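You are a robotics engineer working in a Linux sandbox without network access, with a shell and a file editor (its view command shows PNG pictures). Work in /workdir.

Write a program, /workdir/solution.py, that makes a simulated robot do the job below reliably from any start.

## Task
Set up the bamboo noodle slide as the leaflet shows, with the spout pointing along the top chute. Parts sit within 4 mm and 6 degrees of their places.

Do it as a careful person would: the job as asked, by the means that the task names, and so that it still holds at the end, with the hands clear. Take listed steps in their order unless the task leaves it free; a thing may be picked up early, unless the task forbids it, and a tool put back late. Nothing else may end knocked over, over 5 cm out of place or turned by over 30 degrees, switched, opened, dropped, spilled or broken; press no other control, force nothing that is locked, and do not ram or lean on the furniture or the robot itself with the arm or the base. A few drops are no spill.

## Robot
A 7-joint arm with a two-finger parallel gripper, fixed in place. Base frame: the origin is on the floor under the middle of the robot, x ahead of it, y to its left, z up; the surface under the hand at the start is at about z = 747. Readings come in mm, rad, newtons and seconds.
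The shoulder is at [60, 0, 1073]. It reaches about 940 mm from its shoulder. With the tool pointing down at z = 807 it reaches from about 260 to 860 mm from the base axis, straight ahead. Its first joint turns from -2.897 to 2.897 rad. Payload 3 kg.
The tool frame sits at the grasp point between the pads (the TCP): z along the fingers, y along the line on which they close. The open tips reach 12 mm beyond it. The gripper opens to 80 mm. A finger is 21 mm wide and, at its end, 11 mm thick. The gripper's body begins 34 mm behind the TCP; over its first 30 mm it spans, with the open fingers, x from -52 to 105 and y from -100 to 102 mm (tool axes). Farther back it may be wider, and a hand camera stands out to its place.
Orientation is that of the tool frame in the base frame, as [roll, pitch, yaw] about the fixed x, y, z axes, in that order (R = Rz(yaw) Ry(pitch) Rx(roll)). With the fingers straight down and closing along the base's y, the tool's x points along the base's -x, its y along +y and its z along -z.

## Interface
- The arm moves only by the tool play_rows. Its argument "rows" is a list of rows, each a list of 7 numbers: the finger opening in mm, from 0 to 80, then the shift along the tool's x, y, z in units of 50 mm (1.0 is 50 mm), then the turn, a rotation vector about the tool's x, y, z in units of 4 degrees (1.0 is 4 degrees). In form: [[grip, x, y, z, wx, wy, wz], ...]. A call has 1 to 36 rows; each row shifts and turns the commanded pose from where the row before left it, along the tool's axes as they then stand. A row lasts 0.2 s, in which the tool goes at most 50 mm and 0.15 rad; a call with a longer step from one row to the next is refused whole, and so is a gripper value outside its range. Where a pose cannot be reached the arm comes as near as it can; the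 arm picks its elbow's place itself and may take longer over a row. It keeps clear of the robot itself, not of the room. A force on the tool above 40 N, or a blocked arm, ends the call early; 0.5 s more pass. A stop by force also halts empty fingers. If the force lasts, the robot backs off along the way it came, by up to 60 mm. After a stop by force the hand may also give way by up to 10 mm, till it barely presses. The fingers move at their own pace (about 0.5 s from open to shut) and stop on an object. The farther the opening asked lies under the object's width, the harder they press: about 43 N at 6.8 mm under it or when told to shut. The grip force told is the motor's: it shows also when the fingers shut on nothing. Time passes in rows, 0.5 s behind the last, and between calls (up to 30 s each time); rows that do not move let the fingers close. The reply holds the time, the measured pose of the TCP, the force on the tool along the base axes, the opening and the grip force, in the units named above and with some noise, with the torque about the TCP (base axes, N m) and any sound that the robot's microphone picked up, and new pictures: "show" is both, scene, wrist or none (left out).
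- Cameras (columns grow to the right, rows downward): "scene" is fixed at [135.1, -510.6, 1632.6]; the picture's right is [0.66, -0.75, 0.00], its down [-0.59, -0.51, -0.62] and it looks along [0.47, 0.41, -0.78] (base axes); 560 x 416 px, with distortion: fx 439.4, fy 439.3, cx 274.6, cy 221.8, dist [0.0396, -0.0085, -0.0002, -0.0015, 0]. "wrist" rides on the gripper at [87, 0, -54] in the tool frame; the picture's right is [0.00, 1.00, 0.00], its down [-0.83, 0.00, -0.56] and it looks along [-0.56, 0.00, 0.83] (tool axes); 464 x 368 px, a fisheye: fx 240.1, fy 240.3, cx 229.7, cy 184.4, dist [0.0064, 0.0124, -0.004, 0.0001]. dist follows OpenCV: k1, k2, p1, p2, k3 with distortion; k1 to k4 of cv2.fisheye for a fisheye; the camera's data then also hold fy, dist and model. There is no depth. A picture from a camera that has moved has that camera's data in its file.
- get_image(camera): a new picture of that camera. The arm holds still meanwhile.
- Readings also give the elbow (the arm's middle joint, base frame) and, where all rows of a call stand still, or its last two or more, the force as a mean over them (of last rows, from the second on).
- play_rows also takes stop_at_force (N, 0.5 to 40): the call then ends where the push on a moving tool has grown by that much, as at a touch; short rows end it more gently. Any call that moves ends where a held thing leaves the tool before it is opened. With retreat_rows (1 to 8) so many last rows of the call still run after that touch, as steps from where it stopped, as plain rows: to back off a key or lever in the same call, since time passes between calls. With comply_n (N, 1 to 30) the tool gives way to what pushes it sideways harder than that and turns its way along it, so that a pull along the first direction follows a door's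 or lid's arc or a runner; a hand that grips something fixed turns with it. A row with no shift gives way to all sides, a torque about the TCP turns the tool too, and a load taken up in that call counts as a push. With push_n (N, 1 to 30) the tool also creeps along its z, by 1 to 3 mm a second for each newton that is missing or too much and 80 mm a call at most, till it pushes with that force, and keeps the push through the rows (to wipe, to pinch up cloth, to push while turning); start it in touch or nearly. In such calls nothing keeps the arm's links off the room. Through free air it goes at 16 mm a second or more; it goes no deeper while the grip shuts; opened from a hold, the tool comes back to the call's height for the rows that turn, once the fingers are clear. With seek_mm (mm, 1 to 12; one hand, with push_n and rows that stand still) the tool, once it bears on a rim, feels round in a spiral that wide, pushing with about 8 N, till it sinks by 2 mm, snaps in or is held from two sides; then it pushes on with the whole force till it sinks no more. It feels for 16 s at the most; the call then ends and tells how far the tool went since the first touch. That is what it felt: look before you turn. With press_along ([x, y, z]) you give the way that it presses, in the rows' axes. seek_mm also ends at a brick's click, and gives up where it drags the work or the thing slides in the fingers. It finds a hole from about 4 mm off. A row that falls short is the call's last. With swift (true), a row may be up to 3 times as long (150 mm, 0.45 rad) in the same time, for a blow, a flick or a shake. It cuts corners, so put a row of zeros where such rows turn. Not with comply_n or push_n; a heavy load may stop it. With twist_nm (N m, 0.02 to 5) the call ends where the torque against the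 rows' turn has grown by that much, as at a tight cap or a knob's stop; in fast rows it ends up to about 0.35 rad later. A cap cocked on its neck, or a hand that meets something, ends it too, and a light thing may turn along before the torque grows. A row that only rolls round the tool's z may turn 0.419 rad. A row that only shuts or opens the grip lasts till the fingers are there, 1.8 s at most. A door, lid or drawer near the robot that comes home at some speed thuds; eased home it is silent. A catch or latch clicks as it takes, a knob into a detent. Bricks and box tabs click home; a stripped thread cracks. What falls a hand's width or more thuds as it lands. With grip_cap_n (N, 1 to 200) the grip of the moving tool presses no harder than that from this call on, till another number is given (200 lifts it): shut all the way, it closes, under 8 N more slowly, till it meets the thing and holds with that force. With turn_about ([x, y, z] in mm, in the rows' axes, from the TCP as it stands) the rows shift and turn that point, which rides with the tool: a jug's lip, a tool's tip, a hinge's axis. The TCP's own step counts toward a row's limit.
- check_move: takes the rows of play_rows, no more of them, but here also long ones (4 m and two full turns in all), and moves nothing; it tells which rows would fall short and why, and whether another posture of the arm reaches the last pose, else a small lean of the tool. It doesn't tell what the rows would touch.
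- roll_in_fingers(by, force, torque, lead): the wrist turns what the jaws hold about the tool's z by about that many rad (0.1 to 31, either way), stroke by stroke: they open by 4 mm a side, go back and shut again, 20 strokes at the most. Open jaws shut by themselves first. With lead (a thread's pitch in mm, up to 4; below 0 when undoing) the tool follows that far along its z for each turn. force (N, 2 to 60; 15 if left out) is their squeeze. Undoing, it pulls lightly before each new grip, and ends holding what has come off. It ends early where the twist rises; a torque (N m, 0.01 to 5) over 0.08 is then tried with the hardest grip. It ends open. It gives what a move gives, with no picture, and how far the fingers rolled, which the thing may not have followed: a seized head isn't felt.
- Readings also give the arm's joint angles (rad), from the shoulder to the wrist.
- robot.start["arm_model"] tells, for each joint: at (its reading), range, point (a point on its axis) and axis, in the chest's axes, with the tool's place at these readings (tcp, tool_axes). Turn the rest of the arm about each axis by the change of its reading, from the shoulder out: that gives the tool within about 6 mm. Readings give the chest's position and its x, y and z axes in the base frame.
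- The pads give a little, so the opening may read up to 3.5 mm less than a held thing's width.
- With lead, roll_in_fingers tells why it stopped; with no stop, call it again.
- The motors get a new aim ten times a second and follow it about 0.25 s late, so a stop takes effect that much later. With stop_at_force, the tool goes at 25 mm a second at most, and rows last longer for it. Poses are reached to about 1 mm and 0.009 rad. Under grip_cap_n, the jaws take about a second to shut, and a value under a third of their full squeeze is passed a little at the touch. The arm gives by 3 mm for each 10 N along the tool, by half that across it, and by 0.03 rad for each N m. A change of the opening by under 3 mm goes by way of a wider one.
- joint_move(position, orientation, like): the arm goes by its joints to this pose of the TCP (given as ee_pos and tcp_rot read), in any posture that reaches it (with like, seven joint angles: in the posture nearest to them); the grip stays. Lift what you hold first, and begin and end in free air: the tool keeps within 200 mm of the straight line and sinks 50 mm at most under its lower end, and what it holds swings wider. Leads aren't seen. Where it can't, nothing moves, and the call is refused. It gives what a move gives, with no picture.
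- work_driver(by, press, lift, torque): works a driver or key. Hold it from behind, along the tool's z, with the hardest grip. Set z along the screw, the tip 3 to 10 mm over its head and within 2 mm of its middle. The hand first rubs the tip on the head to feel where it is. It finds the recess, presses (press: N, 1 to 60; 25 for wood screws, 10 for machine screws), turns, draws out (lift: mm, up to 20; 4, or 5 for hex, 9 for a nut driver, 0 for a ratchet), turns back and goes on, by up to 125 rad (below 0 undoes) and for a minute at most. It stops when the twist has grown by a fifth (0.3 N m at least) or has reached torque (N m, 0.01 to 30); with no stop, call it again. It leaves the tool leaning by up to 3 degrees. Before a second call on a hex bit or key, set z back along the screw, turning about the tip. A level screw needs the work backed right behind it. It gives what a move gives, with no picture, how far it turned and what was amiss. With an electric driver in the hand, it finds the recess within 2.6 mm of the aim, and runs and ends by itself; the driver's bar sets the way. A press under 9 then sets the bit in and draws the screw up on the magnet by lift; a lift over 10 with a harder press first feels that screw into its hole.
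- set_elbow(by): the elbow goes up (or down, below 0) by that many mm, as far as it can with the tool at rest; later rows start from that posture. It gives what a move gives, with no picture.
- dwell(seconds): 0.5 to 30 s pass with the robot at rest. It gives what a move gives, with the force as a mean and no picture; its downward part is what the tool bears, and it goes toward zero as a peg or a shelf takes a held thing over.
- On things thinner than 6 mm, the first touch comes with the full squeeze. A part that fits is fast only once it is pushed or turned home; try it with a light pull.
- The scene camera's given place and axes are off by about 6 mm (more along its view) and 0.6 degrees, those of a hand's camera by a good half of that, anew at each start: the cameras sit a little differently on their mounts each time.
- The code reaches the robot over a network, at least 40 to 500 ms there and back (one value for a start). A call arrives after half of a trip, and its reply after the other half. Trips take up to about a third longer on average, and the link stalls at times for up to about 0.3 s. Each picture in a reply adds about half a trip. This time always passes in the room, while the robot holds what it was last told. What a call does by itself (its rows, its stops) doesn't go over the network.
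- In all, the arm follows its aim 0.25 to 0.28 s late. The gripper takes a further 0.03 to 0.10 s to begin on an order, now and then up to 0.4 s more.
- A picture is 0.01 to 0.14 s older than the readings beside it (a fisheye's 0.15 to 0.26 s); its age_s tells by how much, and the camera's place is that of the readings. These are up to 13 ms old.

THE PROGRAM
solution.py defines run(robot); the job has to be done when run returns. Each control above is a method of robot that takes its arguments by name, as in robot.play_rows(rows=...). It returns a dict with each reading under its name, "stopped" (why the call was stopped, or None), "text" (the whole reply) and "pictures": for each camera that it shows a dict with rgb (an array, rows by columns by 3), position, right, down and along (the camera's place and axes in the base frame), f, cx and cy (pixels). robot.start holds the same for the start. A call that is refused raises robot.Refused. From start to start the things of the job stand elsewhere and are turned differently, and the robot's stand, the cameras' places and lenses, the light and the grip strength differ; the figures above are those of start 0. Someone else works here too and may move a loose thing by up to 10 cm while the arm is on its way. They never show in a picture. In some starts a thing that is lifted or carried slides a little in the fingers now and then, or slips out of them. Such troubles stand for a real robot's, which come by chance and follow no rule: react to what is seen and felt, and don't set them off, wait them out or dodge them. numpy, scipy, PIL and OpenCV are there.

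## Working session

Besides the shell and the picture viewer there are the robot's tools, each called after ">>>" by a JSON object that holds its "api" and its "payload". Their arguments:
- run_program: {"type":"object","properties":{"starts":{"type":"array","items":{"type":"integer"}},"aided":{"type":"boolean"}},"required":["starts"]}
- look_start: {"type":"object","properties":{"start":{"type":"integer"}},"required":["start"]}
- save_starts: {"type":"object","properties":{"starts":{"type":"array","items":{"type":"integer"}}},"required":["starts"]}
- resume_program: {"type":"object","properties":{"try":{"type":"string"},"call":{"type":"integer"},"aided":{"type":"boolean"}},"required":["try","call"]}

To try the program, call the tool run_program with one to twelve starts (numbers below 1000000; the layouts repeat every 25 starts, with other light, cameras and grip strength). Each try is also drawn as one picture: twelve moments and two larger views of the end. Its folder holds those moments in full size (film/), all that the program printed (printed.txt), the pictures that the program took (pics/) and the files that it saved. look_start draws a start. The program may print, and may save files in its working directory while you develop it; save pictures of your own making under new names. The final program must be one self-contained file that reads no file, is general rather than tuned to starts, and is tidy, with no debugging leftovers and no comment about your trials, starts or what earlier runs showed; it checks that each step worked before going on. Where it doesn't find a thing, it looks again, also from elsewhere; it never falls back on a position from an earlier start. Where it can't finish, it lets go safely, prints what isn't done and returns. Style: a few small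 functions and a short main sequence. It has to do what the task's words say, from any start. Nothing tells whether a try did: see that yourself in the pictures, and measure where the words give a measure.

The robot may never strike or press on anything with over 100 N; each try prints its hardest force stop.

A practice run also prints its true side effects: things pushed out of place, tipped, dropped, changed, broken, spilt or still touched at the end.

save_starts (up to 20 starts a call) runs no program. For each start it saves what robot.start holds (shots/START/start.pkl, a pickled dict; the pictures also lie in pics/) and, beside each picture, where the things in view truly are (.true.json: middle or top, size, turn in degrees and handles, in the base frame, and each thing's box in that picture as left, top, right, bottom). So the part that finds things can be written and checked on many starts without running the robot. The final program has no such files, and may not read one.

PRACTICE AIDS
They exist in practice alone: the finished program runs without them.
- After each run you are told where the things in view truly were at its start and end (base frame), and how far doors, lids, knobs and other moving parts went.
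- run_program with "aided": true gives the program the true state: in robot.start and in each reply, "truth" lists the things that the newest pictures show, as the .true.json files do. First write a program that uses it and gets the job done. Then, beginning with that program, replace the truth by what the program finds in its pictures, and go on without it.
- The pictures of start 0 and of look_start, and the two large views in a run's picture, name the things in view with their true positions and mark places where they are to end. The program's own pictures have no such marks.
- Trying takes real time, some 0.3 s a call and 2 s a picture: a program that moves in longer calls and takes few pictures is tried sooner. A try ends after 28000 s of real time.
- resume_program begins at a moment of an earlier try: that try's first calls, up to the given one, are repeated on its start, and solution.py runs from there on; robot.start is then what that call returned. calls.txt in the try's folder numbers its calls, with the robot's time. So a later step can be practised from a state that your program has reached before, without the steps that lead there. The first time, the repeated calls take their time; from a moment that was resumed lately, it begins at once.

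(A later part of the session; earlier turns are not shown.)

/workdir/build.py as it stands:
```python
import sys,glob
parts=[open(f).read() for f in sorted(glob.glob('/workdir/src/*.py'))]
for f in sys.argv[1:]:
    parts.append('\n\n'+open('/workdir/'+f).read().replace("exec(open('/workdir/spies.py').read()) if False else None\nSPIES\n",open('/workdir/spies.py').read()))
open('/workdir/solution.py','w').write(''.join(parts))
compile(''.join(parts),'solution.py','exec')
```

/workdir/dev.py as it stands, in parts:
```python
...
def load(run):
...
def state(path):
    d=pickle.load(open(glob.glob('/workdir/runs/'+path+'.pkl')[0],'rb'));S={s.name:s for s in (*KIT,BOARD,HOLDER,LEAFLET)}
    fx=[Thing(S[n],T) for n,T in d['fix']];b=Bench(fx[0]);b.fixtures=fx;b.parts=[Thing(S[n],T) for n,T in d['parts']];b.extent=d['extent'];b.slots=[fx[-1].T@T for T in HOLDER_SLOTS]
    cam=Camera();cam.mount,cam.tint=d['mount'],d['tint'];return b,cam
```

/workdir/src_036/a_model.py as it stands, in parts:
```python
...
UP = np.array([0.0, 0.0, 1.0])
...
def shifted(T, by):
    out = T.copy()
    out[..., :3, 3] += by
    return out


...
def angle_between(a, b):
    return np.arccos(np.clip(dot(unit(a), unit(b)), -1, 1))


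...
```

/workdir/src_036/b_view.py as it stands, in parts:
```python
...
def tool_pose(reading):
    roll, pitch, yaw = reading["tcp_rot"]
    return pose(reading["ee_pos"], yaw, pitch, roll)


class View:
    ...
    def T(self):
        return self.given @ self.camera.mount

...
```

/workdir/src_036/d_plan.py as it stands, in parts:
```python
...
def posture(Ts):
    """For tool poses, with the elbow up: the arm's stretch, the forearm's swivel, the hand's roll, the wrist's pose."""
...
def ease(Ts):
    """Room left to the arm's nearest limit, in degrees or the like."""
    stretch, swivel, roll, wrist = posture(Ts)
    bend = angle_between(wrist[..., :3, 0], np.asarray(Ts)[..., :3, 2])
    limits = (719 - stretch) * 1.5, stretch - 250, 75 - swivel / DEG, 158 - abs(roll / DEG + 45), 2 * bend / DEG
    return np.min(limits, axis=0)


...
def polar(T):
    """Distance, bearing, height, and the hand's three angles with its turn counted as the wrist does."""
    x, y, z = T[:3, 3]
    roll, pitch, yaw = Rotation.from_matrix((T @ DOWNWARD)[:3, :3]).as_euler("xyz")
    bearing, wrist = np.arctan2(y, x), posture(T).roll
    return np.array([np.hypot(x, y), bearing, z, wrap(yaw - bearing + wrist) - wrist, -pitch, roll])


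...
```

```bash
cd /workdir && python build.py; for s in 227 101; do echo $s; grep -h "EXP\|MISHAP\|Error" runs/038_start$s/trace.txt | cut -c1-90; done
```

```text
227
EXP 66 lean 0 (toward -x) -5 F 14.8 w 49.4 tilt low 0 high 0 moment [0.0, 0.07, 0.01]
EXP 66 lean 12 (toward -x) -5 F 16.2 w 49.5 tilt low 0 high 0 moment [-0.07, 0.04, 0.0]
EXP 66 lean -12 (toward +x) -5 F 14.5 w 49.3 tilt low 0 high 0 moment [-0.02, 0.04, -0.02]
EXP 66 lean 24 (toward -x) -5 F 15.5 w 49.7 tilt low 0 high 0 moment [-0.02, 0.08, 0.03]
EXP 66 lean -24 (toward +x) -5 F 16.6 w 49.5 tilt low 0 high 0 moment [-0.02, 0.09, 0.01]
EXP -66 lean 0 (toward -x) -5 F 16.1 w 49.6 tilt low 0 high 0 moment [0.04, -0.07, -0.01]
EXP -66 lean 12 (toward -x) -5 F 16.3 w 49.4 tilt low 0 high 0 moment [0.04, -0.06, -0.04]
EXP -66 lean -12 (toward +x) -5 F 16.7 w 49.7 tilt low 0 high 0 moment [0.01, -0.04, -0.01
EXP -66 lean 24 (toward -x) -5 F 15.6 w 49.5 tilt low 0 high 0 moment [0.0, -0.05, -0.01]
EXP -66 lean -24 (toward +x) -5 F 16.3 w 49.5 tilt low 0 high 0 moment [-0.01, -0.05, 0.01
EXP 54 lean 0 (toward -x) -5 F 15.5 w 49.6 tilt low 0 high 0 moment [-0.03, 0.05, 0.02]
EXP 54 lean 12 (toward -x) -5 F 16.6 w 49.4 tilt low 0 high 0 moment [-0.04, 0.05, 0.01]
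EXP 54 lean -12 (toward +x) -5 F 14.4 w 49.3 tilt low 0 high 0 moment [0.01, 0.03, 0.0]
EXP 54 lean 24 (toward -x) -5 F 16.6 w 49.3 tilt low 0 high 0 moment [0.03, 0.03, -0.01]
EXP 54 lean -24 (toward +x) -5 F 14.7 w 49.6 tilt low 0 high 0 moment [-0.01, 0.09, 0.0]
EXP 50 lean 0 (toward -x) 0 F 15.0 w 46.3 tilt low 0 high 0 moment [-0.03, 0.06, -0.01]
EXP 50 lean 12 (toward -x) 0 F 15.3 w 46.6 tilt low 1 high 1 moment [0.0, 0.1, -0.01]
EXP 50 lean -12 (toward +x) 0 F 14.5 w 46.6 tilt low 0 high 0 moment [0.01, 0.03, 0.01]
EXP 50 lean 24 (toward -x) 0 F 14.6 w 46.8 tilt low 0 high 0 moment [0.0, 0.04, 0.04]
EXP 50 lean -24 (toward +x) 0 F 16.3 w 49.2 tilt low 15 high 20 moment [0.0, -0.01, 0.03]
EXP 66 lean -33 (toward +x) -5 F 14.9 w 49.5 tilt low 0 high 0 moment [-0.01, 0.06, -0.02]
EXP 66 lean 33 (toward -x) -5 F 15.3 w 49.4 tilt low 0 high 0 moment [-0.01, 0.08, 0.0]
MISHAP no free way to the long chute (last fit 0.97/252)
ValueError: not enough values to unpack (expected 5, got 0)
101
EXP 66 lean 0 (toward -x) -5 F 14.9 w 49.6 tilt low 0 high 0 moment [0.0, 0.07, -0.03]
EXP 66 lean 12 (toward -x) -5 F 15.0 w 49.2 tilt low 0 high 0 moment [-0.02, 0.05, -0.01]
EXP 66 lean -12 (toward +x) -5 F 15.5 w 49.5 tilt low 0 high 0 moment [0.01, 0.04, 0.03]
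EXP 66 lean 24 (toward -x) -5 F 15.2 w 49.4 tilt low 0 high 0 moment [-0.02, 0.06, 0.01]
EXP 66 lean -24 (toward +x) -5 F 15.2 w 49.1 tilt low 0 high 0 moment [-0.02, 0.05, 0.0]
EXP -66 lean 0 (toward -x) -5 F 15.1 w 49.5 tilt low 0 high 0 moment [0.01, -0.04, 0.0]
EXP -66 lean -12 (toward +x) -5 F 15.2 w 49.5 tilt low 0 high 0 moment [0.04, -0.04, -0.01
EXP -66 lean -24 (toward +x) -5 F 14.9 w 49.5 tilt low 0 high 0 moment [0.02, -0.04, -0.02
EXP 54 lean 0 (toward -x) -5 F 14.9 w 49.4 tilt low 0 high 0 moment [-0.02, 0.09, 0.03]
EXP 54 lean 12 (toward -x) -5 F 15.4 w 49.6 tilt low 0 high 0 moment [-0.02, 0.01, -0.01]
EXP 54 lean -12 (toward +x) -5 F 15.3 w 49.3 tilt low 0 high 0 moment [-0.02, 0.05, -0.02]
EXP 54 lean 24 (toward -x) -5 F 14.9 w 49.6 tilt low 0 high 0 moment [0.0, 0.03, -0.02]
EXP 54 lean -24 (toward +x) -5 F 14.9 w 49.4 tilt low 0 high 0 moment [0.03, 0.02, 0.01]
EXP 50 lean 0 (toward -x) 0 F 14.8 w 46.6 tilt low 0 high 0 moment [-0.02, 0.08, 0.01]
EXP 50 lean 12 (toward -x) 0 F 15.2 w 49.1 tilt low 13 high 39 moment [-0.01, 0.01, 0.0]
EXP 50 lean -12 (toward +x) 0 F 15.1 w 46.7 tilt low 0 high 0 moment [-0.04, 0.07, 0.02]
EXP 50 lean 24 (toward -x) 0 F 14.8 w 49.2 tilt low 14 high 25 moment [-0.01, 0.05, 0.02]
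EXP 50 lean -24 (toward +x) 0 F 15.3 w 49.6 tilt low 15 high 24 moment [-0.03, 0.01, -0.01
MISHAP stopped in row 13: the force on the tool passed its limit at 40 N (the readings are
EXP 66 lean -33 (toward +x) -5 F 15.3 w 49.3 tilt low 0 high 0 moment [-0.01, 0.06, -0.02]
MISHAP no free way to the long chute (last fit 0.97/170)
EXP 90 lean 0 (toward -x) 0 F 15.3 w 46.6 tilt low 0 high 0 moment [-0.05, 0.08, 0.0]
EXP 90 lean -24 (toward +x) 0 F 15.4 w 46.5 tilt low 0 high 0 moment [-0.01, 0.06, -0.03]
EXP -90 lean 12 (toward -x) 0 F 15.1 w 46.9 tilt low 0 high 0 moment [-0.01, -0.08, -0.01]
EXP 66 lean 24 (toward -x) -3 F 14.7 w 49.5 tilt low 0 high 0 moment [-0.04, 0.04, -0.02]
EXP 66 lean -24 (toward +x) -3 F 14.6 w 49.5 tilt low 0 high 0 moment [-0.03, 0.05, 0.01]
EXP 66 lean 0 (toward -x) -3 F 14.8 w 49.4 tilt low 0 high 0 moment [-0.02, 0.03, -0.01]
EXP 66 lean 24 (toward -x) -7 F 14.9 w 49.2 tilt low 0 high 0 moment [-0.03, 0.05, 0.02]
EXP 66 lean -24 (toward +x) -7 F 14.6 w 49.6 tilt low 0 high 0 moment [-0.04, 0.06, 0.01]
```

```bash
cd /workdir && tail -42 runs/038_start227/trace.txt | cut -c1-160; grep -B8 -A12 "no free way" runs/038_start101/trace.txt | cut -c1-160; ls runs/038_start227/*.pkl
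```

```text
   ease 57.37893788849998 [30.]
MISHAP no free way to the long chute (last fit 0.97/252)
  #378 n4  [499.2 178.  881.9] F [0.4 0.5 0.6] w 70.6   
FIND #378 long chute lost [([314, -41, 30], 0), ([-494, 7, 30], 0)] [312 -41   0] est-true [-2.1  1.  -0.1] tilt 0.0/0 yaw 0.3
Traceback (most recent call last):
  File "solution.py", line 1785, in _exp
    pick(arm,bench,m);F,w=arm.reading['finger_force'],arm.width;arm.look();a=tilt();low=shifted(arm.aim,-UP*30);top=shifted(arm.aim,UP*70)
    ~~~~^^^^^^^^^^^^^
  File "solution.py", line 1356, in pick
    close_in(arm, bench, move, grip)
    ~~~~~~~~^^^^^^^^^^^^^^^^^^^^^^^^
  File "solution.py", line 1342, in close_in
    raise Mishap(f"no free way to the {part.shape.name}")
<run_path>.Mishap: no free way to the long chute

During handling of the above exception, another exception occurred:

Traceback (most recent call last):
  File "solution.py", line 1756, in run
    try: _run(REC)
         ~~~~^^^^^
  File "solution.py", line 1790, in _exp
    let_go(arm);bench.lose(part);find_again(arm,bench,part)
                                 ~~~~~~~~~~^^^^^^^^^^^^^^^^
  File "solution.py", line 1304, in find_again
    review(bench, views)
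    ~~~~~~^^^^^^^^^^^^^^
  File "solution.py", line 1217, in review
    bench.follow_board(best_views(bench.board, views, []))
    ~~~~~~~~~~~~~~~~~~^^^^^^^^^^^^^^^^^^^^^^^^^^^^^^^^^^^^
  File "solution.py", line 1726, in _fb2
    T=s.board.T.copy();r=_fb(s,views);REC.say(f"    board {LASTFIT[-1].support:.2f}/{LASTFIT[-1].count}",untwist(inv(T)@r)*[1,1,1,57,57,57],truth_err(s.board));
                         ~~~^^^^^^^^^
  File "solution.py", line 1114, in follow_board
    seen = fit(self.board, views, self.things(self.board), STANDING, (5, 3, 2, 1))
  File "solution.py", line 1713, in g
    r=f(*a,**k)
  File "solution.py", line 500, in fit
    rows, offset, weight, follow, borne = map(
    ^^^^^^^^^^^^^^^^^^^^^^^^^^^^^^^^^^^
ValueError: not enough values to unpack (expected 5, got 0)

  #332 n2  [557.7 200.9 886.3] F [-0.2 -0.5 -1. ] w 49.3   ['stops so far: 1, the hardest at 40 N']
  #333 n4  [557.7 140.5 886.5] F [ 0.  -0.3 -0.4] w 49.3 pic147  ['stops so far: 1, the hardest at 40 N']
EXP 66 lean -33 (toward +x) -5 F 15.3 w 49.3 tilt low 0 high 0 moment [-0.01, 0.06, -0.02]
  #334 n13  [558.4 140.4 787.5] F [ 0.9  0.2 -0.4] w 49.3   ['stops so far: 1, the hardest at 40 N']
  #335 n1  [558.3 140.5 787.4] F [ 0.   0.5 -0.1] w 70.4   ['stops so far: 1, the hardest at 40 N']
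  #336 n7  [558.2 140.2 842.8] F [-0.1  0.4 -0.1] w 70.4 pic148  ['stops so far: 1, the hardest at 40 N']
    sight 0.97/170 est-true [-0.6 -0.5 -0.8] tilt 0.0/0 yaw -0.0
   ease 14.605650296113867 [14.2]
MISHAP no free way to the long chute (last fit 0.97/170)
  #337 n5  [558.6 140.7 882.7] F [-0.7 -0.4 -0.7] w 70.4   ['stops so far: 1, the hardest at 40 N']
  #338 n6  [576.4 148.3 987.2] F [-1.3  0.6 -0.5] w 80.0   ['stops so far: 1, the hardest at 40 N']
  #339 n3  [576.7 148.4 987.8] F [ 0.1 -0.5  0.2] w 80.0 pic149  ['stops so far: 1, the hardest at 40 N']
  #340 n12  [620.6 115.3 986.9] F [-1.3 -0.1  0.7] w 80.0   ['stops so far: 1, the hardest at 40 N']
  #341 n3  [620.2 115.  986.8] F [0.  0.  0.2] w 80.0 pic150  ['stops so far: 1, the hardest at 40 N']
  #342 n22  [598.7 199.1 987.3] F [ 0.8  0.3 -0.5] w 80.0   ['stops so far: 1, the hardest at 40 N']
  #343 n3  [598.6 200.2 987.3] F [0.3 0.2 0.1] w 80.0 pic151  ['stops so far: 1, the hardest at 40 N']
    board 1.01/463 [ 0.1  0.2  0.8 -0.1 -0.  -0. ] est-true [ 0.5 -1.4 -0.7] tilt 0.0/0 yaw -0.0
FIND #343 long chute found [341   5  -1] est-true [-0.4 -0.7 -0.4] tilt 0.0/0 yaw -0.1
   ease 65.02186732859154 [30.]
  #344 n12  [534.5 131.8 851. ] F [-0.4 -0.1 -1.7] w 70.1   ['stops so far: 1, the hardest at 40 N']
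  #345 n3  [534.7 132.2 845.7] F [ 0.3  0.1 -0.2] w 70.1 pic152  ['stops so far: 1, the hardest at 40 N']
runs/038_start227/lines.pkl
runs/038_start227/log.pkl
runs/038_start227/state22.pkl
runs/038_start227/state36.pkl
runs/038_start227/state378.pkl
```

```bash
cd /workdir && cat > t77.py <<'E'
from dev import *
L=pickle.load(open('runs/038_start227/log.pkl','rb'));b,cam=state('038_start227/state378')
for k in range(366,379):
    r=L[k][2];T=tool_pose(r);p=posture(T)
    print(k,T[:3,3],'ease',ease(T).round(1),'stretch',p.stretch.round(),'swivel',np.degrees(p.swivel).round(),'roll',np.degrees(p.roll).round(),'polar',np.degrees(polar(T)[3:]).round(),np.degrees(r['joint angles'] if 'joint angles' in r else r.get('joint_angles',r.get('joints'))).round())
print(r.keys())
for up in range(0,260,20):
    U=shifted(T,UP*up);p=posture(U);print(up,ease(U).round(1),np.degrees([p.swivel,p.roll,angle_between(p.wrist[:3,0],U[:3,2])]).round())
E
python t77.py
```

```text
366 [498.4 179.7 787. ] ease 11.9 stretch 343.0 swivel 54.0 roll 62.0 polar [-6. 33.  0.] [ -59.   61.   65.  144. -134.   46.   93.]
367 [499.8 178.7 786.6] ease 13.6 stretch 346.0 swivel 57.0 roll 66.0 polar [-7. 33.  0.] [ -59.   61.   66.  144. -134.   47.   95.]
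368 [499.8 178.6 787.1] ease 13.7 stretch 346.0 swivel 58.0 roll 67.0 polar [-7. 33.  0.] [ -59.   61.   66.  144. -134.   47.   95.]
369 [498.7 178.2 816.1] ease 17.5 stretch 318.0 swivel 36.0 roll 44.0 polar [-7. 33.  0.] [ -62.   57.   70.  146. -128.   46.   93.]
370 [498.7 178.3 816. ] ease 17.6 stretch 318.0 swivel 36.0 roll 44.0 polar [-7. 33.  0.] [ -62.   58.   70.  146. -128.   46.   93.]
371 [499.4 177.9 885.3] ease -73.0 stretch 422.0 swivel 148.0 roll -205.0 polar [353.  33.   0.] [ -71.   52.   83.  149. -115.   44.   87.]
372 [499.4 178.4 886.3] ease -71.0 stretch 421.0 swivel 146.0 roll -206.0 polar [353.  33.   0.] [ -71.   52.   83.  149. -115.   43.   86.]
373 [499.1 238.  886. ] ease -24.3 stretch 391.0 swivel 99.0 roll 109.0 polar [-13.  33.   0.] [ -59.   53.   82.  145. -113.   49.   91.]
374 [499.  178.8 887.2] ease -68.6 stretch 419.0 swivel 144.0 roll -208.0 polar [352.  33.  -0.] [ -71.   51.   83.  149. -115.   44.   87.]
375 [499.4 179.1 786.6] ease 14.1 stretch 347.0 swivel 60.0 roll 69.0 polar [-8. 33. -0.] [ -59.   61.   66.  144. -134.   47.   96.]
376 [499.3 179.1 786.6] ease 14.1 stretch 347.0 swivel 60.0 roll 69.0 polar [-8. 33. -0.] [ -59.   61.   66.  144. -134.   47.   96.]
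377 [498.7 178.7 841.2] ease 21.2 stretch 304.0 swivel 26.0 roll 33.0 polar [-8. 33. -0.] [ -65.   54.   74.  147. -124.   45.   92.]
378 [499.2 178.  881.9] ease -76.3 stretch 422.0 swivel 151.0 roll -202.0 polar [353.  33.  -0.] [ -70.   52.   82.  149. -116.   44.   87.]
dict_keys(['stopped', 'text', 't', 'ee_pos', 'tcp_rot', 'wrist_force', 'moment', 'gripper_width', 'finger_force', 'joint angles', 'elbow', "joints allow a turn about the tool's z of", 'chest position', 'chest axes', 'truth', 'pictures'])
0 -76.3 [ 151. -202.    9.]
20 -45.2 [120. 133.  10.]
40 -22.5 [ 97. 109.   8.]
60 10.8 [39. 44.  5.]
80 17.6 [25. 30.  9.]
100 24.8 [20. 26. 12.]
120 32.3 [17. 24. 16.]
140 39.9 [15. 22. 20.]
160 47.4 [14. 21. 24.]
180 54.8 [12. 20. 27.]
200 62.1 [11. 19. 31.]
220 64.4 [11. 18. 35.]
240 65.0 [10. 17. 38.]
```

```bash
cd /workdir; ls; diff -r src src_036 && echo same; wc -l src/*.py
```

```text
build.py
cam.py
colstat.py
dev.py
e1.py
e2.py
ed.py
ev_cases.py
fitb.py
fitb2.py
keep
keep.py
lib0.py
mc0.py
mc1.py
mc2.py
mon.sh
mon.txt
mont.py
mount0.npy
o1.txt
o2.txt
pics
pics.py
rec_cases.py
runs
seq
seq_new
seq_old
shots
solution.py
spies.py
spout.pkl
src
src_022
src_023
src_024
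src_029
src_030
src_030b
src_033
src_034
src_034b
src_035
src_036
start0
t1.py
t10.py
t11.py
t12.py
t13.py
t14.py
t15.py
t16.py
t17.py
t18.py
t19.py
t2.py
t20.py
t21.py
t22.py
t23.py
t24.py
t25.py
t26.py
t27.py
t28.py
t29.py
t3.py
t30.py
t31.py
t32.py
t33.py
t34.py
t35.py
t36.py
t37.py
t38.py
t39.py
t4.py
t40.py
t41.py
t42.py
t43.py
t44.py
t45.py
t46.py
t47.py
t48.py
t49.py
t5.py
t50.py
t51.py
t52.py
t53.py
t54.py
t55.py
t56.py
t57.py
t58.py
t59.py
t6.py
t60.py
t61.py
t62.py
t63.py
t64.py
t65.py
t66.py
t67.py
t68.py
t69.py
t7.py
t70.py
t71.py
t72.py
t73.py
t74.py
t75.py
t76.py
t77.py
t8.py
t9.py
tl.py
tr.py
unw.py
v
wrap.py
x1.py
x2.py
x3.py
x4.py
x6.py
same
  313 src/a_model.py
  220 src/b_view.py
  153 src/c_find.py
  297 src/d_plan.py
   78 src/e_arm.py
  248 src/f_survey.py
  369 src/g_job.py
 1678 total
```

```bash
cd /workdir; cat src/d_plan.py
```

```text
# ---------------------------------------------------------------- where the hand can go

SHOULDER = np.array([60.0, 0.0, 1073.0])
UPPER_ARM, FOREARM, WRIST_BEHIND, WRIST_ASIDE = 326.6, 392.8, 214.0, 88.0
WRIST_AND_FOREARM = [tube(66, 0, -140, 65, T=pose(roll=90 * DEG)), box((-300, -70, -66), (0, 140, 66))]
DOWNWARD = np.diag([-1.0, 1, -1, 1])
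AMPLE, OVER_LOW_THINGS = 30.0, TABLE_Z + 92


def hand_pose(at, yaw=0.0, lean=0.0, roll=0.0):
    """Fingers down and leaning towards the yaw's direction, with the camera on the opposite side."""
    return pose(at, yaw, -lean, roll) @ DOWNWARD


Posture = namedtuple("Posture", "stretch swivel roll wrist")


def posture(Ts):
    """For tool poses, with the elbow up: the arm's stretch, the forearm's swivel, the hand's roll, the wrist's pose."""
    x, y, z, tcp = np.moveaxis(np.asarray(Ts)[..., :3, :], -1, 0)
    wrist = behind = tcp - WRIST_BEHIND * z - SHOULDER
    for _ in range(4):
        stretch = norm(wrist, axis=-1, keepdims=True)
        bend = np.arccos(np.minimum(1, (stretch ** 2 + FOREARM ** 2 - UPPER_ARM ** 2) / (2 * stretch * FOREARM)))
        rise, ahead = np.arcsin(wrist[..., 2:] / stretch) - bend, unit(wrist * [1, 1, 0])
        forearm, above = np.cos(rise) * ahead + np.sin(rise) * UP, np.cos(rise) * UP - np.sin(rise) * ahead
        out = unit(forearm - dot(forearm, z)[..., None] * z)
        wrist = behind - WRIST_ASIDE * out
    left, frames = np.cross(out, z), np.array(Ts)
    frames[..., :3, :] = np.stack([forearm, left, np.cross(forearm, left), wrist + SHOULDER], -1)
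    roll = wrap(np.arctan2(dot(out, y), -dot(out, x)) + 45 * DEG) - 45 * DEG
    return Posture(norm(wrist, axis=-1), angle_between(frames[..., :3, 2], above), roll, frames)


def ease(Ts):
    """Room left to the arm's nearest limit, in degrees or the like."""
    stretch, swivel, roll, wrist = posture(Ts)
    bend = angle_between(wrist[..., :3, 0], np.asarray(Ts)[..., :3, 2])
    limits = (719 - stretch) * 1.5, stretch - 250, 75 - swivel / DEG, 158 - abs(roll / DEG + 45), 2 * bend / DEG
    return np.min(limits, axis=0)


def corners_of(solids):
    return np.vstack([apply(s.T, list(product(*zip(s.lo, s.hi)))) for s in solids])


def over_table(points, Ts):
    """For each pose, the height over the table of the lowest of the points that ride with it."""
    return (Ts[:, 2, :3] @ points.T).min(axis=1) + Ts[:, 2, 3] - TABLE_Z


def room(solids, points, Ts):
    """For each tool pose, the gap from solids that ride with the tool to the table and a cloud of points."""
    corners = corners_of(solids)
    lo, hi, near = corners.min(axis=0)[:, None] - AMPLE, corners.max(axis=0)[:, None] + AMPLE, []
    for T in Ts:
        p = T[:3, :3].T @ (points - T[:3, 3]).T
        near.append(p.T[((p > lo) & (p < hi)).all(axis=0)])
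    gaps = np.split(distance(solids, np.vstack(near)), np.cumsum([len(p) for p in near])[:-1])
    return np.minimum([d.min(initial=AMPLE) for d in gaps], over_table(corners, np.array(Ts)))


def forearm_room(Ts, points):
    return room(WRIST_AND_FOREARM, points[points[:, 2] > OVER_LOW_THINGS - 20], posture(Ts).wrist)


def hand_room(Ts, opening, points):
    """The fingers, which the camera sees, may pass closer than the hand; the forearm needs more room."""
    gaps = 3 * room(fingers(opening), points, Ts) + 2, room(HAND, points, Ts), forearm_room(Ts, points)
    return np.min(gaps, axis=0)


def shadows(things):
    """Points under the parts that stand on posts: nothing can be reached there from above."""
    raised = [t.points()[::3] for t in things if t.T[2, 3] > TABLE_Z + 50 and not lies(t)]
    return np.vstack([np.zeros((0, 3))] + [p - UP * down for p in raised for down in range(25, 200, 25)])


def cloud(things):
    points = np.vstack([t.points() for t in things] + [shadows(things)])
    return points[points[:, 2] > TABLE_Z - 5]


def polar(T):
    """Distance, bearing, height, and the hand's three angles with its turn counted as the wrist does."""
    x, y, z = T[:3, 3]
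    roll, pitch, yaw = Rotation.from_matrix((T @ DOWNWARD)[:3, :3]).as_euler("xyz")
    bearing, wrist = np.arctan2(y, x), posture(T).roll
    return np.array([np.hypot(x, y), bearing, z, wrap(yaw - bearing + wrist) - wrist, -pitch, roll])


def from_polar(c):
    return hand_pose((c[0] * np.cos(c[1]), c[0] * np.sin(c[1]), c[2]), c[1] + c[3], c[4], c[5])


def sweep(stops, step=35.0):
    """Poses through polar places, each within one row of the last."""
    poses = []
    for a, b in zip(stops, stops[1:]):
        d = b - a
        n = int(max(norm([d[0], d[1] * max(a[0], b[0]), d[2]]) / step, (abs(d[1] + d[3]) + norm(d[4:])) / 0.13)) + 1
        poses += [from_polar(a + d * (i + 1) / n) for i in range(n)]
    return poses


def raised(c, height):
    """A polar place lifted to a height, or as near to it as the arm gets."""
    places = [np.r_[c[:2], z, c[3:]] for z in np.linspace(c[2], max(height, c[2]), 12)]
    return places[int(np.cumprod(ease([from_polar(p) for p in places[1:]]) > 6).sum())]


def margin(extent, points):
    """How far inside the table's outline the outermost of the points lies."""
    return min(cv2.pointPolygonTest(extent, p, True) for p in points[:, :2].tolist())


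def swings_out(extent, load, poses):
    """By how much a way takes a load nearer to the table's edge than is safe, or than its ends are."""
    spots = np.array([apply(T, load.middle()) for T in poses])
    return max(0, min(margin(extent, spots[[0, -1]]) - 10, 120) - margin(extent, spots))


def route(start, goal, solids, points, load=None, extent=None):
    """A way up and across to above the goal that keeps the solids clear and a load over the table."""
    a, b, ways = polar(start), polar(goal), []
    hang = max(T[2, 3] - apply(T, corners_of(solids))[:, 2].min() for T in (start, goal))
    lowest = max(min(a[2], b[2]), OVER_LOW_THINGS + hang)
    for height, drawn_in in product(np.arange(lowest, 1300, 25), (None, 740, 670, 600)):
        stops = [raised(c, height) for c in (a, b)]
        if drawn_in:
            stops[1:1] = [np.r_[min(c[0], drawn_in), c[1], max(height, c[2]), c[3], 0, 0] for c in stops]
        across = sweep(stops, 15)
        gap = ease(across).min() > 3 and min(room(solids, points, across).min(), forearm_room(across, points).min())
        if gap > 5:
            ways.append((min(gap, 22) - (swings_out(extent, load, across) / 5 if load else 0), [a, *stops]))
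            if ways[-1][0] == 22:
                break
    return sweep(max(ways, key=lambda way: way[0])[1]) if ways else None


# A hold is the tool's pose in a part's frame, with the jaws' opening on the way in and the part's width.
Hold = namedtuple("Hold", "T opening width cost")
Stand = namedtuple("Stand", "merit gap tool")
NO_STAND = Stand(-np.inf, -99, None)
Plan = namedtuple("Plan", "part target hold pick place gap")
LEANS = np.array([0, 12, -12, 24, -24, 33, -33, 40, -40, 47, -47]) * DEG
RIGHTING_LEANS = np.array([36, 40, 44, 48, 54]) * DEG
CROSSWISE_LEANS = np.array([0, 14, -14, 26, -26, 38, -38]) * DEG
# Where a chute's foot can be pinched clear of the trough (y, z), and the hand's slant from above (degrees).
FOOT_PINCHES = [(24, 18.5, 49.5), (21, 11, 66), (20, 10, 78), (19, 9, 90), (19, 8, 105),
                (20, 7, 128), (20, 7, 136), (19, 6, 144), (12, 5, 162), (5, 5, 180)]
FREE_SPINS = np.arange(0, 360, 10) * DEG
SPUN = np.array([pose(yaw=yaw) for yaw in FREE_SPINS])
IN_SIGHT = 90.0  # how far behind the fingers the camera sees a held chute's end


def feet_of(chute):
    return [(block.lo[0] + block.hi[0]) / 2 for block in chute.solids[-2:]]


def chute_grips(shape, rough):
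    """Across the trough; rough grips, far out or tilted sideways between the feet, only do to set it down."""
    end, feet = shape.points[:, 0].max(), max(feet_of(shape))
    ways = [(x, 0) for x in (0, -25, 25, -50, 50, -72, 72) if abs(x) < end - 40 or rough]
    if rough:
        ways += product((0, -feet - 30, feet + 30), np.array([14, -14, 25, -25]) * DEG)
    return [(pose((x, 0, CHUTE_RIM - 3 - x * CHUTE_SLOPE), yaw, roll=tilt) @ pose(-UP * 9 * abs(tilt)), 48,
             abs(x) / 10 + 25 * abs(tilt) + 10 * (end + x * np.cos(yaw) > IN_SIGHT and not rough))
            for (x, tilt), yaw in product(ways, (0, np.pi))]


def grips(shape, rough):
    """Where a standing part can be gripped, as (frame, width, cost); the jaws close along the frame's y."""
    top = shape.height
    if shape in (TUB, SIEVE):
        return [(pose((0, 49.6, 46) if shape is TUB else (0, 54, 45), yaw), 5, 0) for yaw in (0, np.pi)]
    if shape in CHUTES:
        return chute_grips(shape, rough)
    if shape in POSTS:
        return [(pose(UP * (top - 25)), 26, 0), (pose(UP * (top - 17)), 26, 3)]
    yaws = FREE_SPINS[::2] if shape is SPOUT_CUP else [np.pi]
    return [(pose(UP * (top - 10), yaw), 48, 6 * (np.cos(yaw) > 0.4)) for yaw in yaws]


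def foot_grips(shape):
    """Grips on a fallen chute: on a foot from all round, to roll it over, or across a foot, to fetch it."""
    for x, yaw in product(feet_of(shape), (0, np.pi)):
        for (y, z, slant), side in product(FOOT_PINCHES, (-1, 1)):
            frame = pose((x, side * y, z), roll=-side * slant * DEG) @ pose(yaw=yaw + 90 * DEG)
            yield (frame, 28, abs(slant - 90) / 20), 0
        to_rim = CHUTE_RIM - x * CHUTE_SLOPE
        across = [(pose((x, side * 19, to_rim / 2), roll=-side * 90 * DEG), to_rim) for side in (-1, 1)]
        for (frame, width), lean in product(across + [(pose((x, 0, 8), roll=np.pi), 50)], LEANS):
            yield (frame @ pose(yaw=yaw), width, 4), lean


def fallen_grips(shape):
    """Grips on a fallen part with their leans: aslant at an end to right it; crosswise or end to end to fetch it."""
    if shape in CHUTES:
        return foot_grips(shape)
    top, width = shape.height, 2 * shape.solids[0].outer
    yaws = FREE_SPINS[::3] if shape is SPOUT_CUP else [0]
    if shape in POSTS:
        ends, off_axis = [pose(UP * (top - 22))], 6.5
    else:
        ends, off_axis = [pose(UP * (top - 10)), pose(UP * 10, pitch=np.pi)], 2
    ways = [(T @ pose(yaw=yaw) @ pose((-off_axis, 0, 0)), width, RIGHTING_LEANS, 0) for T, yaw in product(ends, yaws)]
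    ways += [(pose(UP * z, yaw, -90 * DEG) @ pose(UP * 4, turn), width, CROSSWISE_LEANS, 4 + abs(z - top / 2) / 15)
             for z, turn, yaw in product(spaced(4, top - 12 * (shape in POSTS) - 4, 22), (0, np.pi), yaws)]
    ways += [(pose(UP * top / 2, roll=side * 90 * DEG) @ pose(UP * 6.5), top, [0], 12) for side in (-1, 1)]
    return [((T, span, cost), lean) for T, span, leans, cost in ways for lean in leans]


def can_roll(shape):
    return shape in (*POSTS, CUP, SPOUT_CUP)


def has_fallen(part):
    return lies(part) and part.shape not in (TUB, SIEVE)


@cache
def holds(shape, fallen, rough):
    """The ways to hold a part, but for turns that leave the part as it is."""
    ways, found = fallen_grips(shape) if fallen else product(grips(shape, rough), LEANS), []
    for ((frame, width, cost), lean), (spare, extra) in product(ways, ((22, 0), (10, 3))):
        T = frame @ hand_pose((0, 0, 0), 0, lean)
        own = apply(inv(T), shape.points)
        touched = distance(HAND, own).min() <= 5 or fallen and distance(fingers(width + spare), own).min() < 1
        if width + spare <= 80 and not touched:
            found.append(Hold(T, width + spare, width, cost + extra + 14 * min(lean ** 2, 0.7)))
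    return found


@cache
def hand_corners(opening):
    return corners_of(fingers(opening) + HAND)


def tools_for(T, shape, hold):
    """The tool poses for a hold on a part at T that point downward and stay above the table."""
    tools = T @ (SPUN[:1] if shape in TURN_MATTERS else SPUN) @ hold.T
    return tools[(tools[:, 2, 2] < -0.55) & (over_table(hand_corners(hold.opening), tools) > 0)]


def best_stand(T, shape, hold, points, lift):
    """The roomiest tool pose for a hold on a part at T; its merit is 0 at best."""
    tools = tools_for(T, shape, hold)
    slack = np.min([ease(shifted(tools, UP * up)) for up in (0, 40, lift)], axis=0) if len(tools) else np.zeros(0)
    tools, slack = tools[slack > 14], slack[slack > 14]
    if not len(tools):
        return NO_STAND
    gaps = hand_room(tools, hold.opening, points)
    merits = -np.maximum(18 - gaps, 0) ** 2 / 12 - 8 * np.exp(-slack / 20) - 0.3 * abs(posture(tools).roll)
    best = merits.argmax()
    return Stand(merits[best], gaps[best], tools[best]) if gaps[best] > 0 else NO_STAND


def lift_height(T, others):
    """How far a part at T has to rise to pass over its neighbours."""
    points = cloud([t for t in others if t.shape is not LEAFLET])
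    return max(60, points[norm(points[:, :2] - T[:2, 3], axis=1) < 130, 2].max(initial=0) + 15 - T[2, 3])


def covered(T, shape, others):
    return distance(placed(shape.solids, T), shadows(others)).min(initial=1) < -1


def stands(T, shape, every, others):
    """Gives a function from a hold's number to its best stand on a part at T."""
    if covered(T, shape, others):
        return lambda i: NO_STAND
    points, lift = cloud(others), lift_height(T, others)
    near = points[norm(points[:, :2] - T[:2, 3], axis=1) < 330 + (points[:, 2] - TABLE_Z)]
    return cache(lambda i: best_stand(T, shape, every[i], near, lift))


def planner(part, others, rough=False):
    """Gives a function from a target to the best plan for taking a part there; with none, the gap is below zero."""
    every = [hold._replace(cost=hold.cost + 4 * sum(np.allclose(hold.T, T) for T in part.failed_holds))
             for hold in holds(part.shape, has_fallen(part), rough)]
    every = sorted((hold for hold in every if len(tools_for(part.T, part.shape, hold))), key=lambda hold: hold.cost)
    pick = stands(part.T, part.shape, every, others)

    def plan(target):
        place, best, top = stands(target, part.shape, every, others), Plan(part, target, None, None, None, -99), -np.inf
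        for i, hold in enumerate(every):
            if -hold.cost > top and len(tools_for(target, part.shape, hold)) and pick(i).merit - hold.cost > top:
                merit = pick(i).merit + place(i).merit - hold.cost
                if merit > top:
                    top, gap = merit, min(pick(i).gap, place(i).gap)
                    best = Plan(part, target, hold, pick(i).tool, place(i).tool, gap)
        return best

    return plan
```

```bash
cd /workdir; cat src/e_arm.py src/f_survey.py
```

```text
# ---------------------------------------------------------------- the arm

SHUT = 0.8  # the opening of fingers that hold nothing


class Mishap(Exception):
    """A move didn't go as planned."""


class Defeat(Exception):
    """The job can't be finished."""


class Arm:
    def __init__(self, robot):
        self.robot, self.reading, self.camera = robot, robot.start, Camera()
        self.aim, self.opening, self.load = self.T, 80.0, None

    @property
    def T(self):
        return tool_pose(self.reading)

    @property
    def width(self):
        return self.reading["gripper_width"]

    def play(self, poses, still=0, show=None, **options):
        """Goes through the poses, and tells why it was stopped if it was."""
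        path = [self.aim, *poses]
        steps = [untwist(inv(a) @ b) for a, b in zip(path, poses)] + [np.zeros(6)] * still
        rows = [[float(v) for v in (self.opening, *s[:3] / 50, *s[3:] / (4 * DEG))] for s in steps]
        while rows:
            batch, rows = rows[:36], rows[36:]
            self.reading = self.robot.play_rows(rows=batch, **options, **({"show": show} if show and not rows else {}))
            if self.reading["stopped"] or "push_n" in options or "comply_n" in options:
                self.aim = self.T
                return self.reading["stopped"]
        self.aim = self.steadied(path[-1])
        return None

    def steadied(self, aim):
        """The commanded pose isn't told: it is reckoned from the rows and drawn towards the readings."""
        off = untwist(inv(aim) @ self.T)
        shares = [max(0.3, 1 - lag / (norm(part) + 1e-9)) for part, lag in ((off[:3], 1.0), (off[3:], 0.007))]
        return aim @ twist(off * np.repeat(shares, 3))

    def line(self, goal, step):
        shift, turn = goal[:3, 3] - self.aim[:3, 3], untwist(inv(self.aim) @ goal)[3:]
        n = int(max(norm(shift), norm(turn) * 300) / step) + 1
        return [shifted(self.aim @ twist(np.r_[0, 0, 0, turn * i / n]), shift * i / n) for i in range(1, n + 1)]

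    def follow(self, poses, **options):
        """A move through free air."""
        why = self.play(poses, **options)
        if why:
            raise Mishap(why)

    def move(self, goal, step=30.0, **options):
        self.follow(self.line(goal, step), **options)

    def look(self, goal=None, step=30.0, **options):
        """Moves straight to the goal, if there is one, and takes a picture at rest."""
        self.follow([] if goal is None else self.line(goal, step), still=2, show="wrist", **options)
        return View(self.reading, "wrist", self.camera)

    def cross(self, goal, things, extent=None):
        """Goes up and across to above the goal, if there is a free way."""
        solids = HAND + fingers(max(self.width, self.opening)) + (self.load.solids() if self.load else [])
        way = route(self.aim, goal, solids, cloud(things), self.load, extent)
        if way:
            self.follow(way)
        return bool(way)

    def jaws(self, opening):
        self.opening = opening
        self.play([], still=1)


# ---------------------------------------------------------------- looking round

CAMERA_AT, CLEAR_SIGHT = np.array([87.0, 0, -54]), np.array([-0.41, 0, 0.91])
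ABOVE_ALL = TABLE_Z + 300
FAINT, FAIR, CLEAR = 0.27, 0.42, 0.65  # shares of an outline that the pictures bear out
# Spots in the board's frame and how the hand is turned for each: a first round, and a second from elsewhere.
ROUNDS = [[(-380, -20, 0), (-450, 120, 50), (-230, 250, -50), (-100, 220, 0), (80, 240, 40), (100, 220, 0),
           (400, 130, -50), (400, -30, 30)],
          [(520, 50, 100), (250, 250, -60), (0, 0, 90), (-100, 350, 10), (-400, 330, -30), (-540, 0, -60),
           (-300, 0, 110)]]
LEANS_IN_SLOT = [pose(yaw=yaw * DEG, pitch=lean * DEG)
                 for lean, step in ((0, 360), (8, 60), (16, 20)) for yaw in range(0, 360, step)]
OVER_BOARD = [(60, 0, 100), (-60, 0, -80)]
KIT = [TALLEST, TALL, TALL, SHORT, SHORT, TUB, SIEVE, SPOUT_CUP, CUP, CUP,
       LONG_CHUTE, LONG_CHUTE, SHORT_CHUTE, SHORTEST, SHORTEST]


def sits(part, target):
    """Whether a part is in its place; a round one may be turned any way."""
    off = inv(target) @ part.T
    turn = norm(untwist(off)[3:]) if part.shape in TURN_MATTERS else angle_between(off[:3, 2], UP)
    return norm(apply(off, part.shape.middle) - part.shape.middle) < 4.5 and turn < 4 * DEG


class Bench:
    """What is known to stand on the table."""

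    def __init__(self, board):
        self.board, self.fixtures, self.parts, self.lost = board, [board], [], []
        self.extent, self.slots = None, []

    def things(self, *without):
        return [t for t in self.fixtures + self.parts if t not in without]

    def placed(self):
        """For each of the leaflet's steps, the part that sits in its place, or None."""
        known = [t for t in self.parts if t not in self.lost]
        return [next((t for t in known if t.shape is shape and sits(t, self.board.T @ spot)), None)
                for shape, spot in STEPS]

    def missing(self):
        have = Counter(t.shape for t in self.parts)
        return [shape for i, shape in enumerate(KIT) if KIT[:i].count(shape) >= have[shape]]

    def lose(self, part):
        if part not in self.lost:
            self.lost.append(part)

    def follow_board(self, views):
        """The board is loose: moves it, with all that sits in it, to where the pictures show it."""
        seen = fit(self.board, views, self.things(self.board), STANDING, (5, 3, 2, 1))
        if seen.count > 40 and seen.support < FAINT:
            elsewhere = find_board(views[0], self.board.T[:2, 3], (130, 130))
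            seen = elsewhere if elsewhere.count > 150 and elsewhere.support > FAIR else seen
        if seen.count < 60 or seen.support < FAINT:
            return self.board.T
        change = on_table(seen.thing.T) @ inv(self.board.T)
        for thing in [self.board, *filter(None, self.placed())]:
            thing.T = change @ thing.T
        return seen.thing.T


def viewpoint(spot, turn, lowest, slant, things):
    """A tool pose with a clear sight of a spot, turned and slanted (degrees) as far as the arm allows."""
    for share, height, lean in product((1, 0.6, 0.3), np.arange(lowest, 1250, 30), (-15, 0, 15, 30, -30)):
        T = hand_pose((0, 0, 0), np.arctan2(spot[1], spot[0]) + share * turn * DEG, (slant + lean) * DEG)
        eye, ray = apply(T, CAMERA_AT), apply(T, CLEAR_SIGHT)
        T[:3, 3] = spot - eye + ray * (height + eye[2] - spot[2]) / ray[2]
        if ease(T) > 20 and hand_room([T], 80, cloud(things))[0] > 22:
            return T
    return None


def look_at(arm, spots, things, lowest=ABOVE_ALL, slant=0):
    """Pictures of the spots, each given with the hand's turn, as far as the arm gets there."""
    arm.opening = 80.0
    stands = [viewpoint(spot, turn, lowest, slant, things) for spot, turn in spots]
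    return [arm.look(T) for T in stands if T is not None and arm.cross(T, things)]


def spots_of(board, spots):
    return [(apply(board.T, (x, y, 0)), turn) for x, y, turn in spots]


def whole_chart(board, views):
    return Chart(views, board.T @ pose((0, 100, 0)), 680, 380)


def locate_board(arm):
    """The board from the scene camera, then from the hand's."""
    scene = View(arm.robot.start, "scene", Camera())
    for turn in (0, 70, -70):
        rough = find_board(scene, (420, 200), (450, 550))
        spot = rough.thing.T[:3, 3] if rough.support > FAIR else apply(pose(yaw=turn * DEG / 2), (550, 0, TABLE_Z))
        view = look_at(arm, [(spot, turn)], [Thing(BOARD, pose(spot))])[0]
        near = find_board(view, spot[:2], (300, 300))
        if near.support > CLEAR:
            learn_tint(near.thing, [view])
            return near.thing, [view]
        scene = View({**arm.reading, **arm.robot.get_image(camera="scene")}, "scene", Camera())
    raise Defeat("the board wasn't found")


def holder_of(posts):
    """The holder lies under the row of longer posts."""
    feet = np.array([p.T[:2, 3] for p in posts])
    a, b = max(product(feet, feet), key=lambda ends: norm(ends[0] - ends[1]))
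    return Thing(HOLDER, pose((*(a + b) / 2, TABLE_Z), np.arctan2(*(b - a)[::-1])))


def extent_of(bench, views):
    """The outline of the table, or, if its edges aren't clear, of what stands on it."""
    guesses = [Thing(TABLE, bench.board.T @ pose(yaw=turn * DEG) @ pose((0, 190, 0))) for turn in range(-6, 7, 3)]
    table = best_of(fit(guess, views, reaches=(40, 20, 10, 5)) for guess in guesses)
    points = table.thing.points() if table.support > FAIR else cloud(bench.things())
    return cv2.convexHull(points[:, :2].astype(np.float32))


def survey(arm):
    """Finds the board, the leaflet and every part, and learns the camera's errors on the way."""
    board, views = locate_board(arm)
    bench = Bench(board)
    for spots in ROUNDS:
        views += look_at(arm, spots_of(board, spots), [board])
        calibrate(board, views)
        learn_tint(board, views)
        chart = whole_chart(board, views)
        bench.fixtures, bench.parts = [board], []
        for shape in [LEAFLET] + KIT:
            found = search(chart, shape, bench.things(), [pose(UP * HOLDER_FLOOR * (shape in POSTS[1:]))])
            if found.support > FAINT:
                (bench.fixtures if shape is LEAFLET else bench.parts).append(found.thing)
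        if not bench.missing() and len(bench.fixtures) > 1:
            break
    else:
        raise Defeat("not found: " + (", ".join(shape.name for shape in bench.missing()) or "leaflet"))
    close = look_at(arm, spots_of(board, OVER_BOARD), bench.things(), 890)
    calibrate(board, views + close, bench.things(board), reaches=(4, 2, 1.5, 1, 1))
    for part in bench.parts:
        part.T = fit(part, best_views(part, views, bench.things(part)), bench.things(part), reaches=(3, 2, 1)).thing.T
    holder = holder_of([t for t in bench.parts if t.shape in POSTS[1:]])
    bench.fixtures.append(holder)
    bench.extent, bench.slots = extent_of(bench, views), [holder.T @ slot for slot in HOLDER_SLOTS]
    return bench


def refit(part, views, bench):
    others, play = bench.things(part), UPRIGHT if angle_between(part.T[:3, 2], UP) < DEG else LEANING
    return fit(part, best_views(part, views, others), others, play, (6, 4, 2, 1))


def review(bench, views):
    """Notes as lost the parts that the pictures should show and don't."""
    bench.follow_board(best_views(bench.board, views, []))
    socketed = [part for part, (_, spot) in zip(bench.placed(), STEPS) if spot[2, 3] == SOCKET_FLOOR]
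    for part in bench.parts:
        near = [view for view in views if norm(view.T[:3, 3] - part.middle()) < 420]
        if near and part not in bench.lost + socketed:
            seen = refit(part, near, bench)
            if seen.count > 100 and (seen.support < FAINT or norm(seen.thing.middle() - part.middle()) > 5):
                bench.lose(part)


def resting(shape, turn, level=0.0):
    """The pose of a turned part whose middle is over the origin and whose lowest point is at a level."""
    T = turn @ pose(-shape.middle)
    return shifted(T, UP * (level - apply(T, shape.points)[:, 2].min()))


def rests(shape, levels, tilts, rolls=(0,)):
    """Poses in which a part is rolled and tilted by those angles (degrees) and rests at one of the levels."""
    return [resting(shape, pose(pitch=tilt * DEG, roll=roll * DEG), level)
            for tilt, roll, level in product(tilts, rolls, levels)]


def usual_rests(shape):
    return rests(shape, [0, BOARD_THICK], [0, 90] if can_roll(shape) else [0], [0, -90, 90] if shape in CHUTES else [0])


def odd_rests(shape):
    """A fallen part may lean on something or lie on top of it."""
    if shape in CHUTES:
        return rests(shape, [4, 28, 54], [-24, -11, 0, 11, 24], [-125, -90, -60, -30, 0, 30, 60, 90, 125, 180])
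    return rests(shape, [2, 16, 32, 50], [0, 20, 45, 68, 80, 90, 100, 112, 180] if can_roll(shape) else [0, 14, 28, 42])


def vacant(T, things):
    return all(norm(t.T[:3, 3] - T[:3, 3]) > 15 or t.shape is HOLDER for t in things)


def in_sockets(bench, part, views):
    """Fits of a part in the empty places that would take it. In the holder's wide slots a post may lean."""
    shape, others = part.shape, bench.things(*bench.lost)
    spots = [(bench.board.T @ spot, [np.eye(4)], UPRIGHT) for kind, spot in STEPS
             if kind is shape or kind in POSTS and shape in POSTS]
    if shape in POSTS:
        spots += [(slot, LEANS_IN_SLOT, ANYHOW) for slot in bench.slots]
    for T, leans, play in spots:
        if vacant(T, others):
            near = best_views(Thing(shape, T), views, others)
            rough = best_of(fit(Thing(shape, T @ lean), near, others, play, (8, 4)) for lean in leans)
            seen = fit(rough.thing, near, others, play, (8, 6, 5, 4, 3, 2, 1))
            if seen.count > 60 and norm((seen.thing.T - T)[:3, 3]) < 15:
                yield seen


def look_round(arm, bench, part, spot, turns):
    spots = [(np.r_[spot[:2], TABLE_Z], turn) for turn in turns]
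    return look_at(arm, spots, bench.things(*bench.lost), TABLE_Z + max(240, part.shape.height + 70), 15)


def find_near(arm, bench, part, spot):
    """Looks round a spot from three sides for a lost part, and tells whether it is there."""
    views = look_round(arm, bench, part, spot, (0, 75, -75))
    if not views:
        return False
    review(bench, views)
    chart, others = Chart(views, pose((*spot[:2], TABLE_Z)), 220, 220), bench.things(*bench.lost)
    seen = search(chart, part.shape, others, usual_rests(part.shape), ANYHOW)
    seen = best_of([seen, *in_sockets(bench, part, views)])
    if seen.support < CLEAR:
        seen = best_of([seen, search(chart, part.shape, others, odd_rests(part.shape), ANYHOW)])
    if FAINT < seen.support < CLEAR:
        views += look_round(arm, bench, part, seen.thing.middle(), (-40, 40))
        seen = jostle(seen.thing, views, others)
    if seen.support < FAIR:
        return False
    T = seen.thing.T
    part.T = pose(T[:3, 3], heading(T)) if angle_between(T[:3, 2], UP) < 4 * DEG else T
    bench.lost.remove(part)
    return True


def find_again(arm, bench, part):
    """Looks for a lost part where it was last, then all over the table, then from elsewhere."""
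    if find_near(arm, bench, part, part.middle()):
        return
    views = []
    for spots in ROUNDS:
        views += look_at(arm, spots_of(bench.board, spots), bench.things(*bench.lost))
        review(bench, views)
        chart, others = whole_chart(bench.board, views), bench.things(*bench.lost)
        guess = search(chart, part.shape, others, usual_rests(part.shape), ANYHOW)
        if guess.thing and find_near(arm, bench, part, guess.thing.middle()):
            return
    raise Defeat(f"the {part.shape.name} wasn't found")
```

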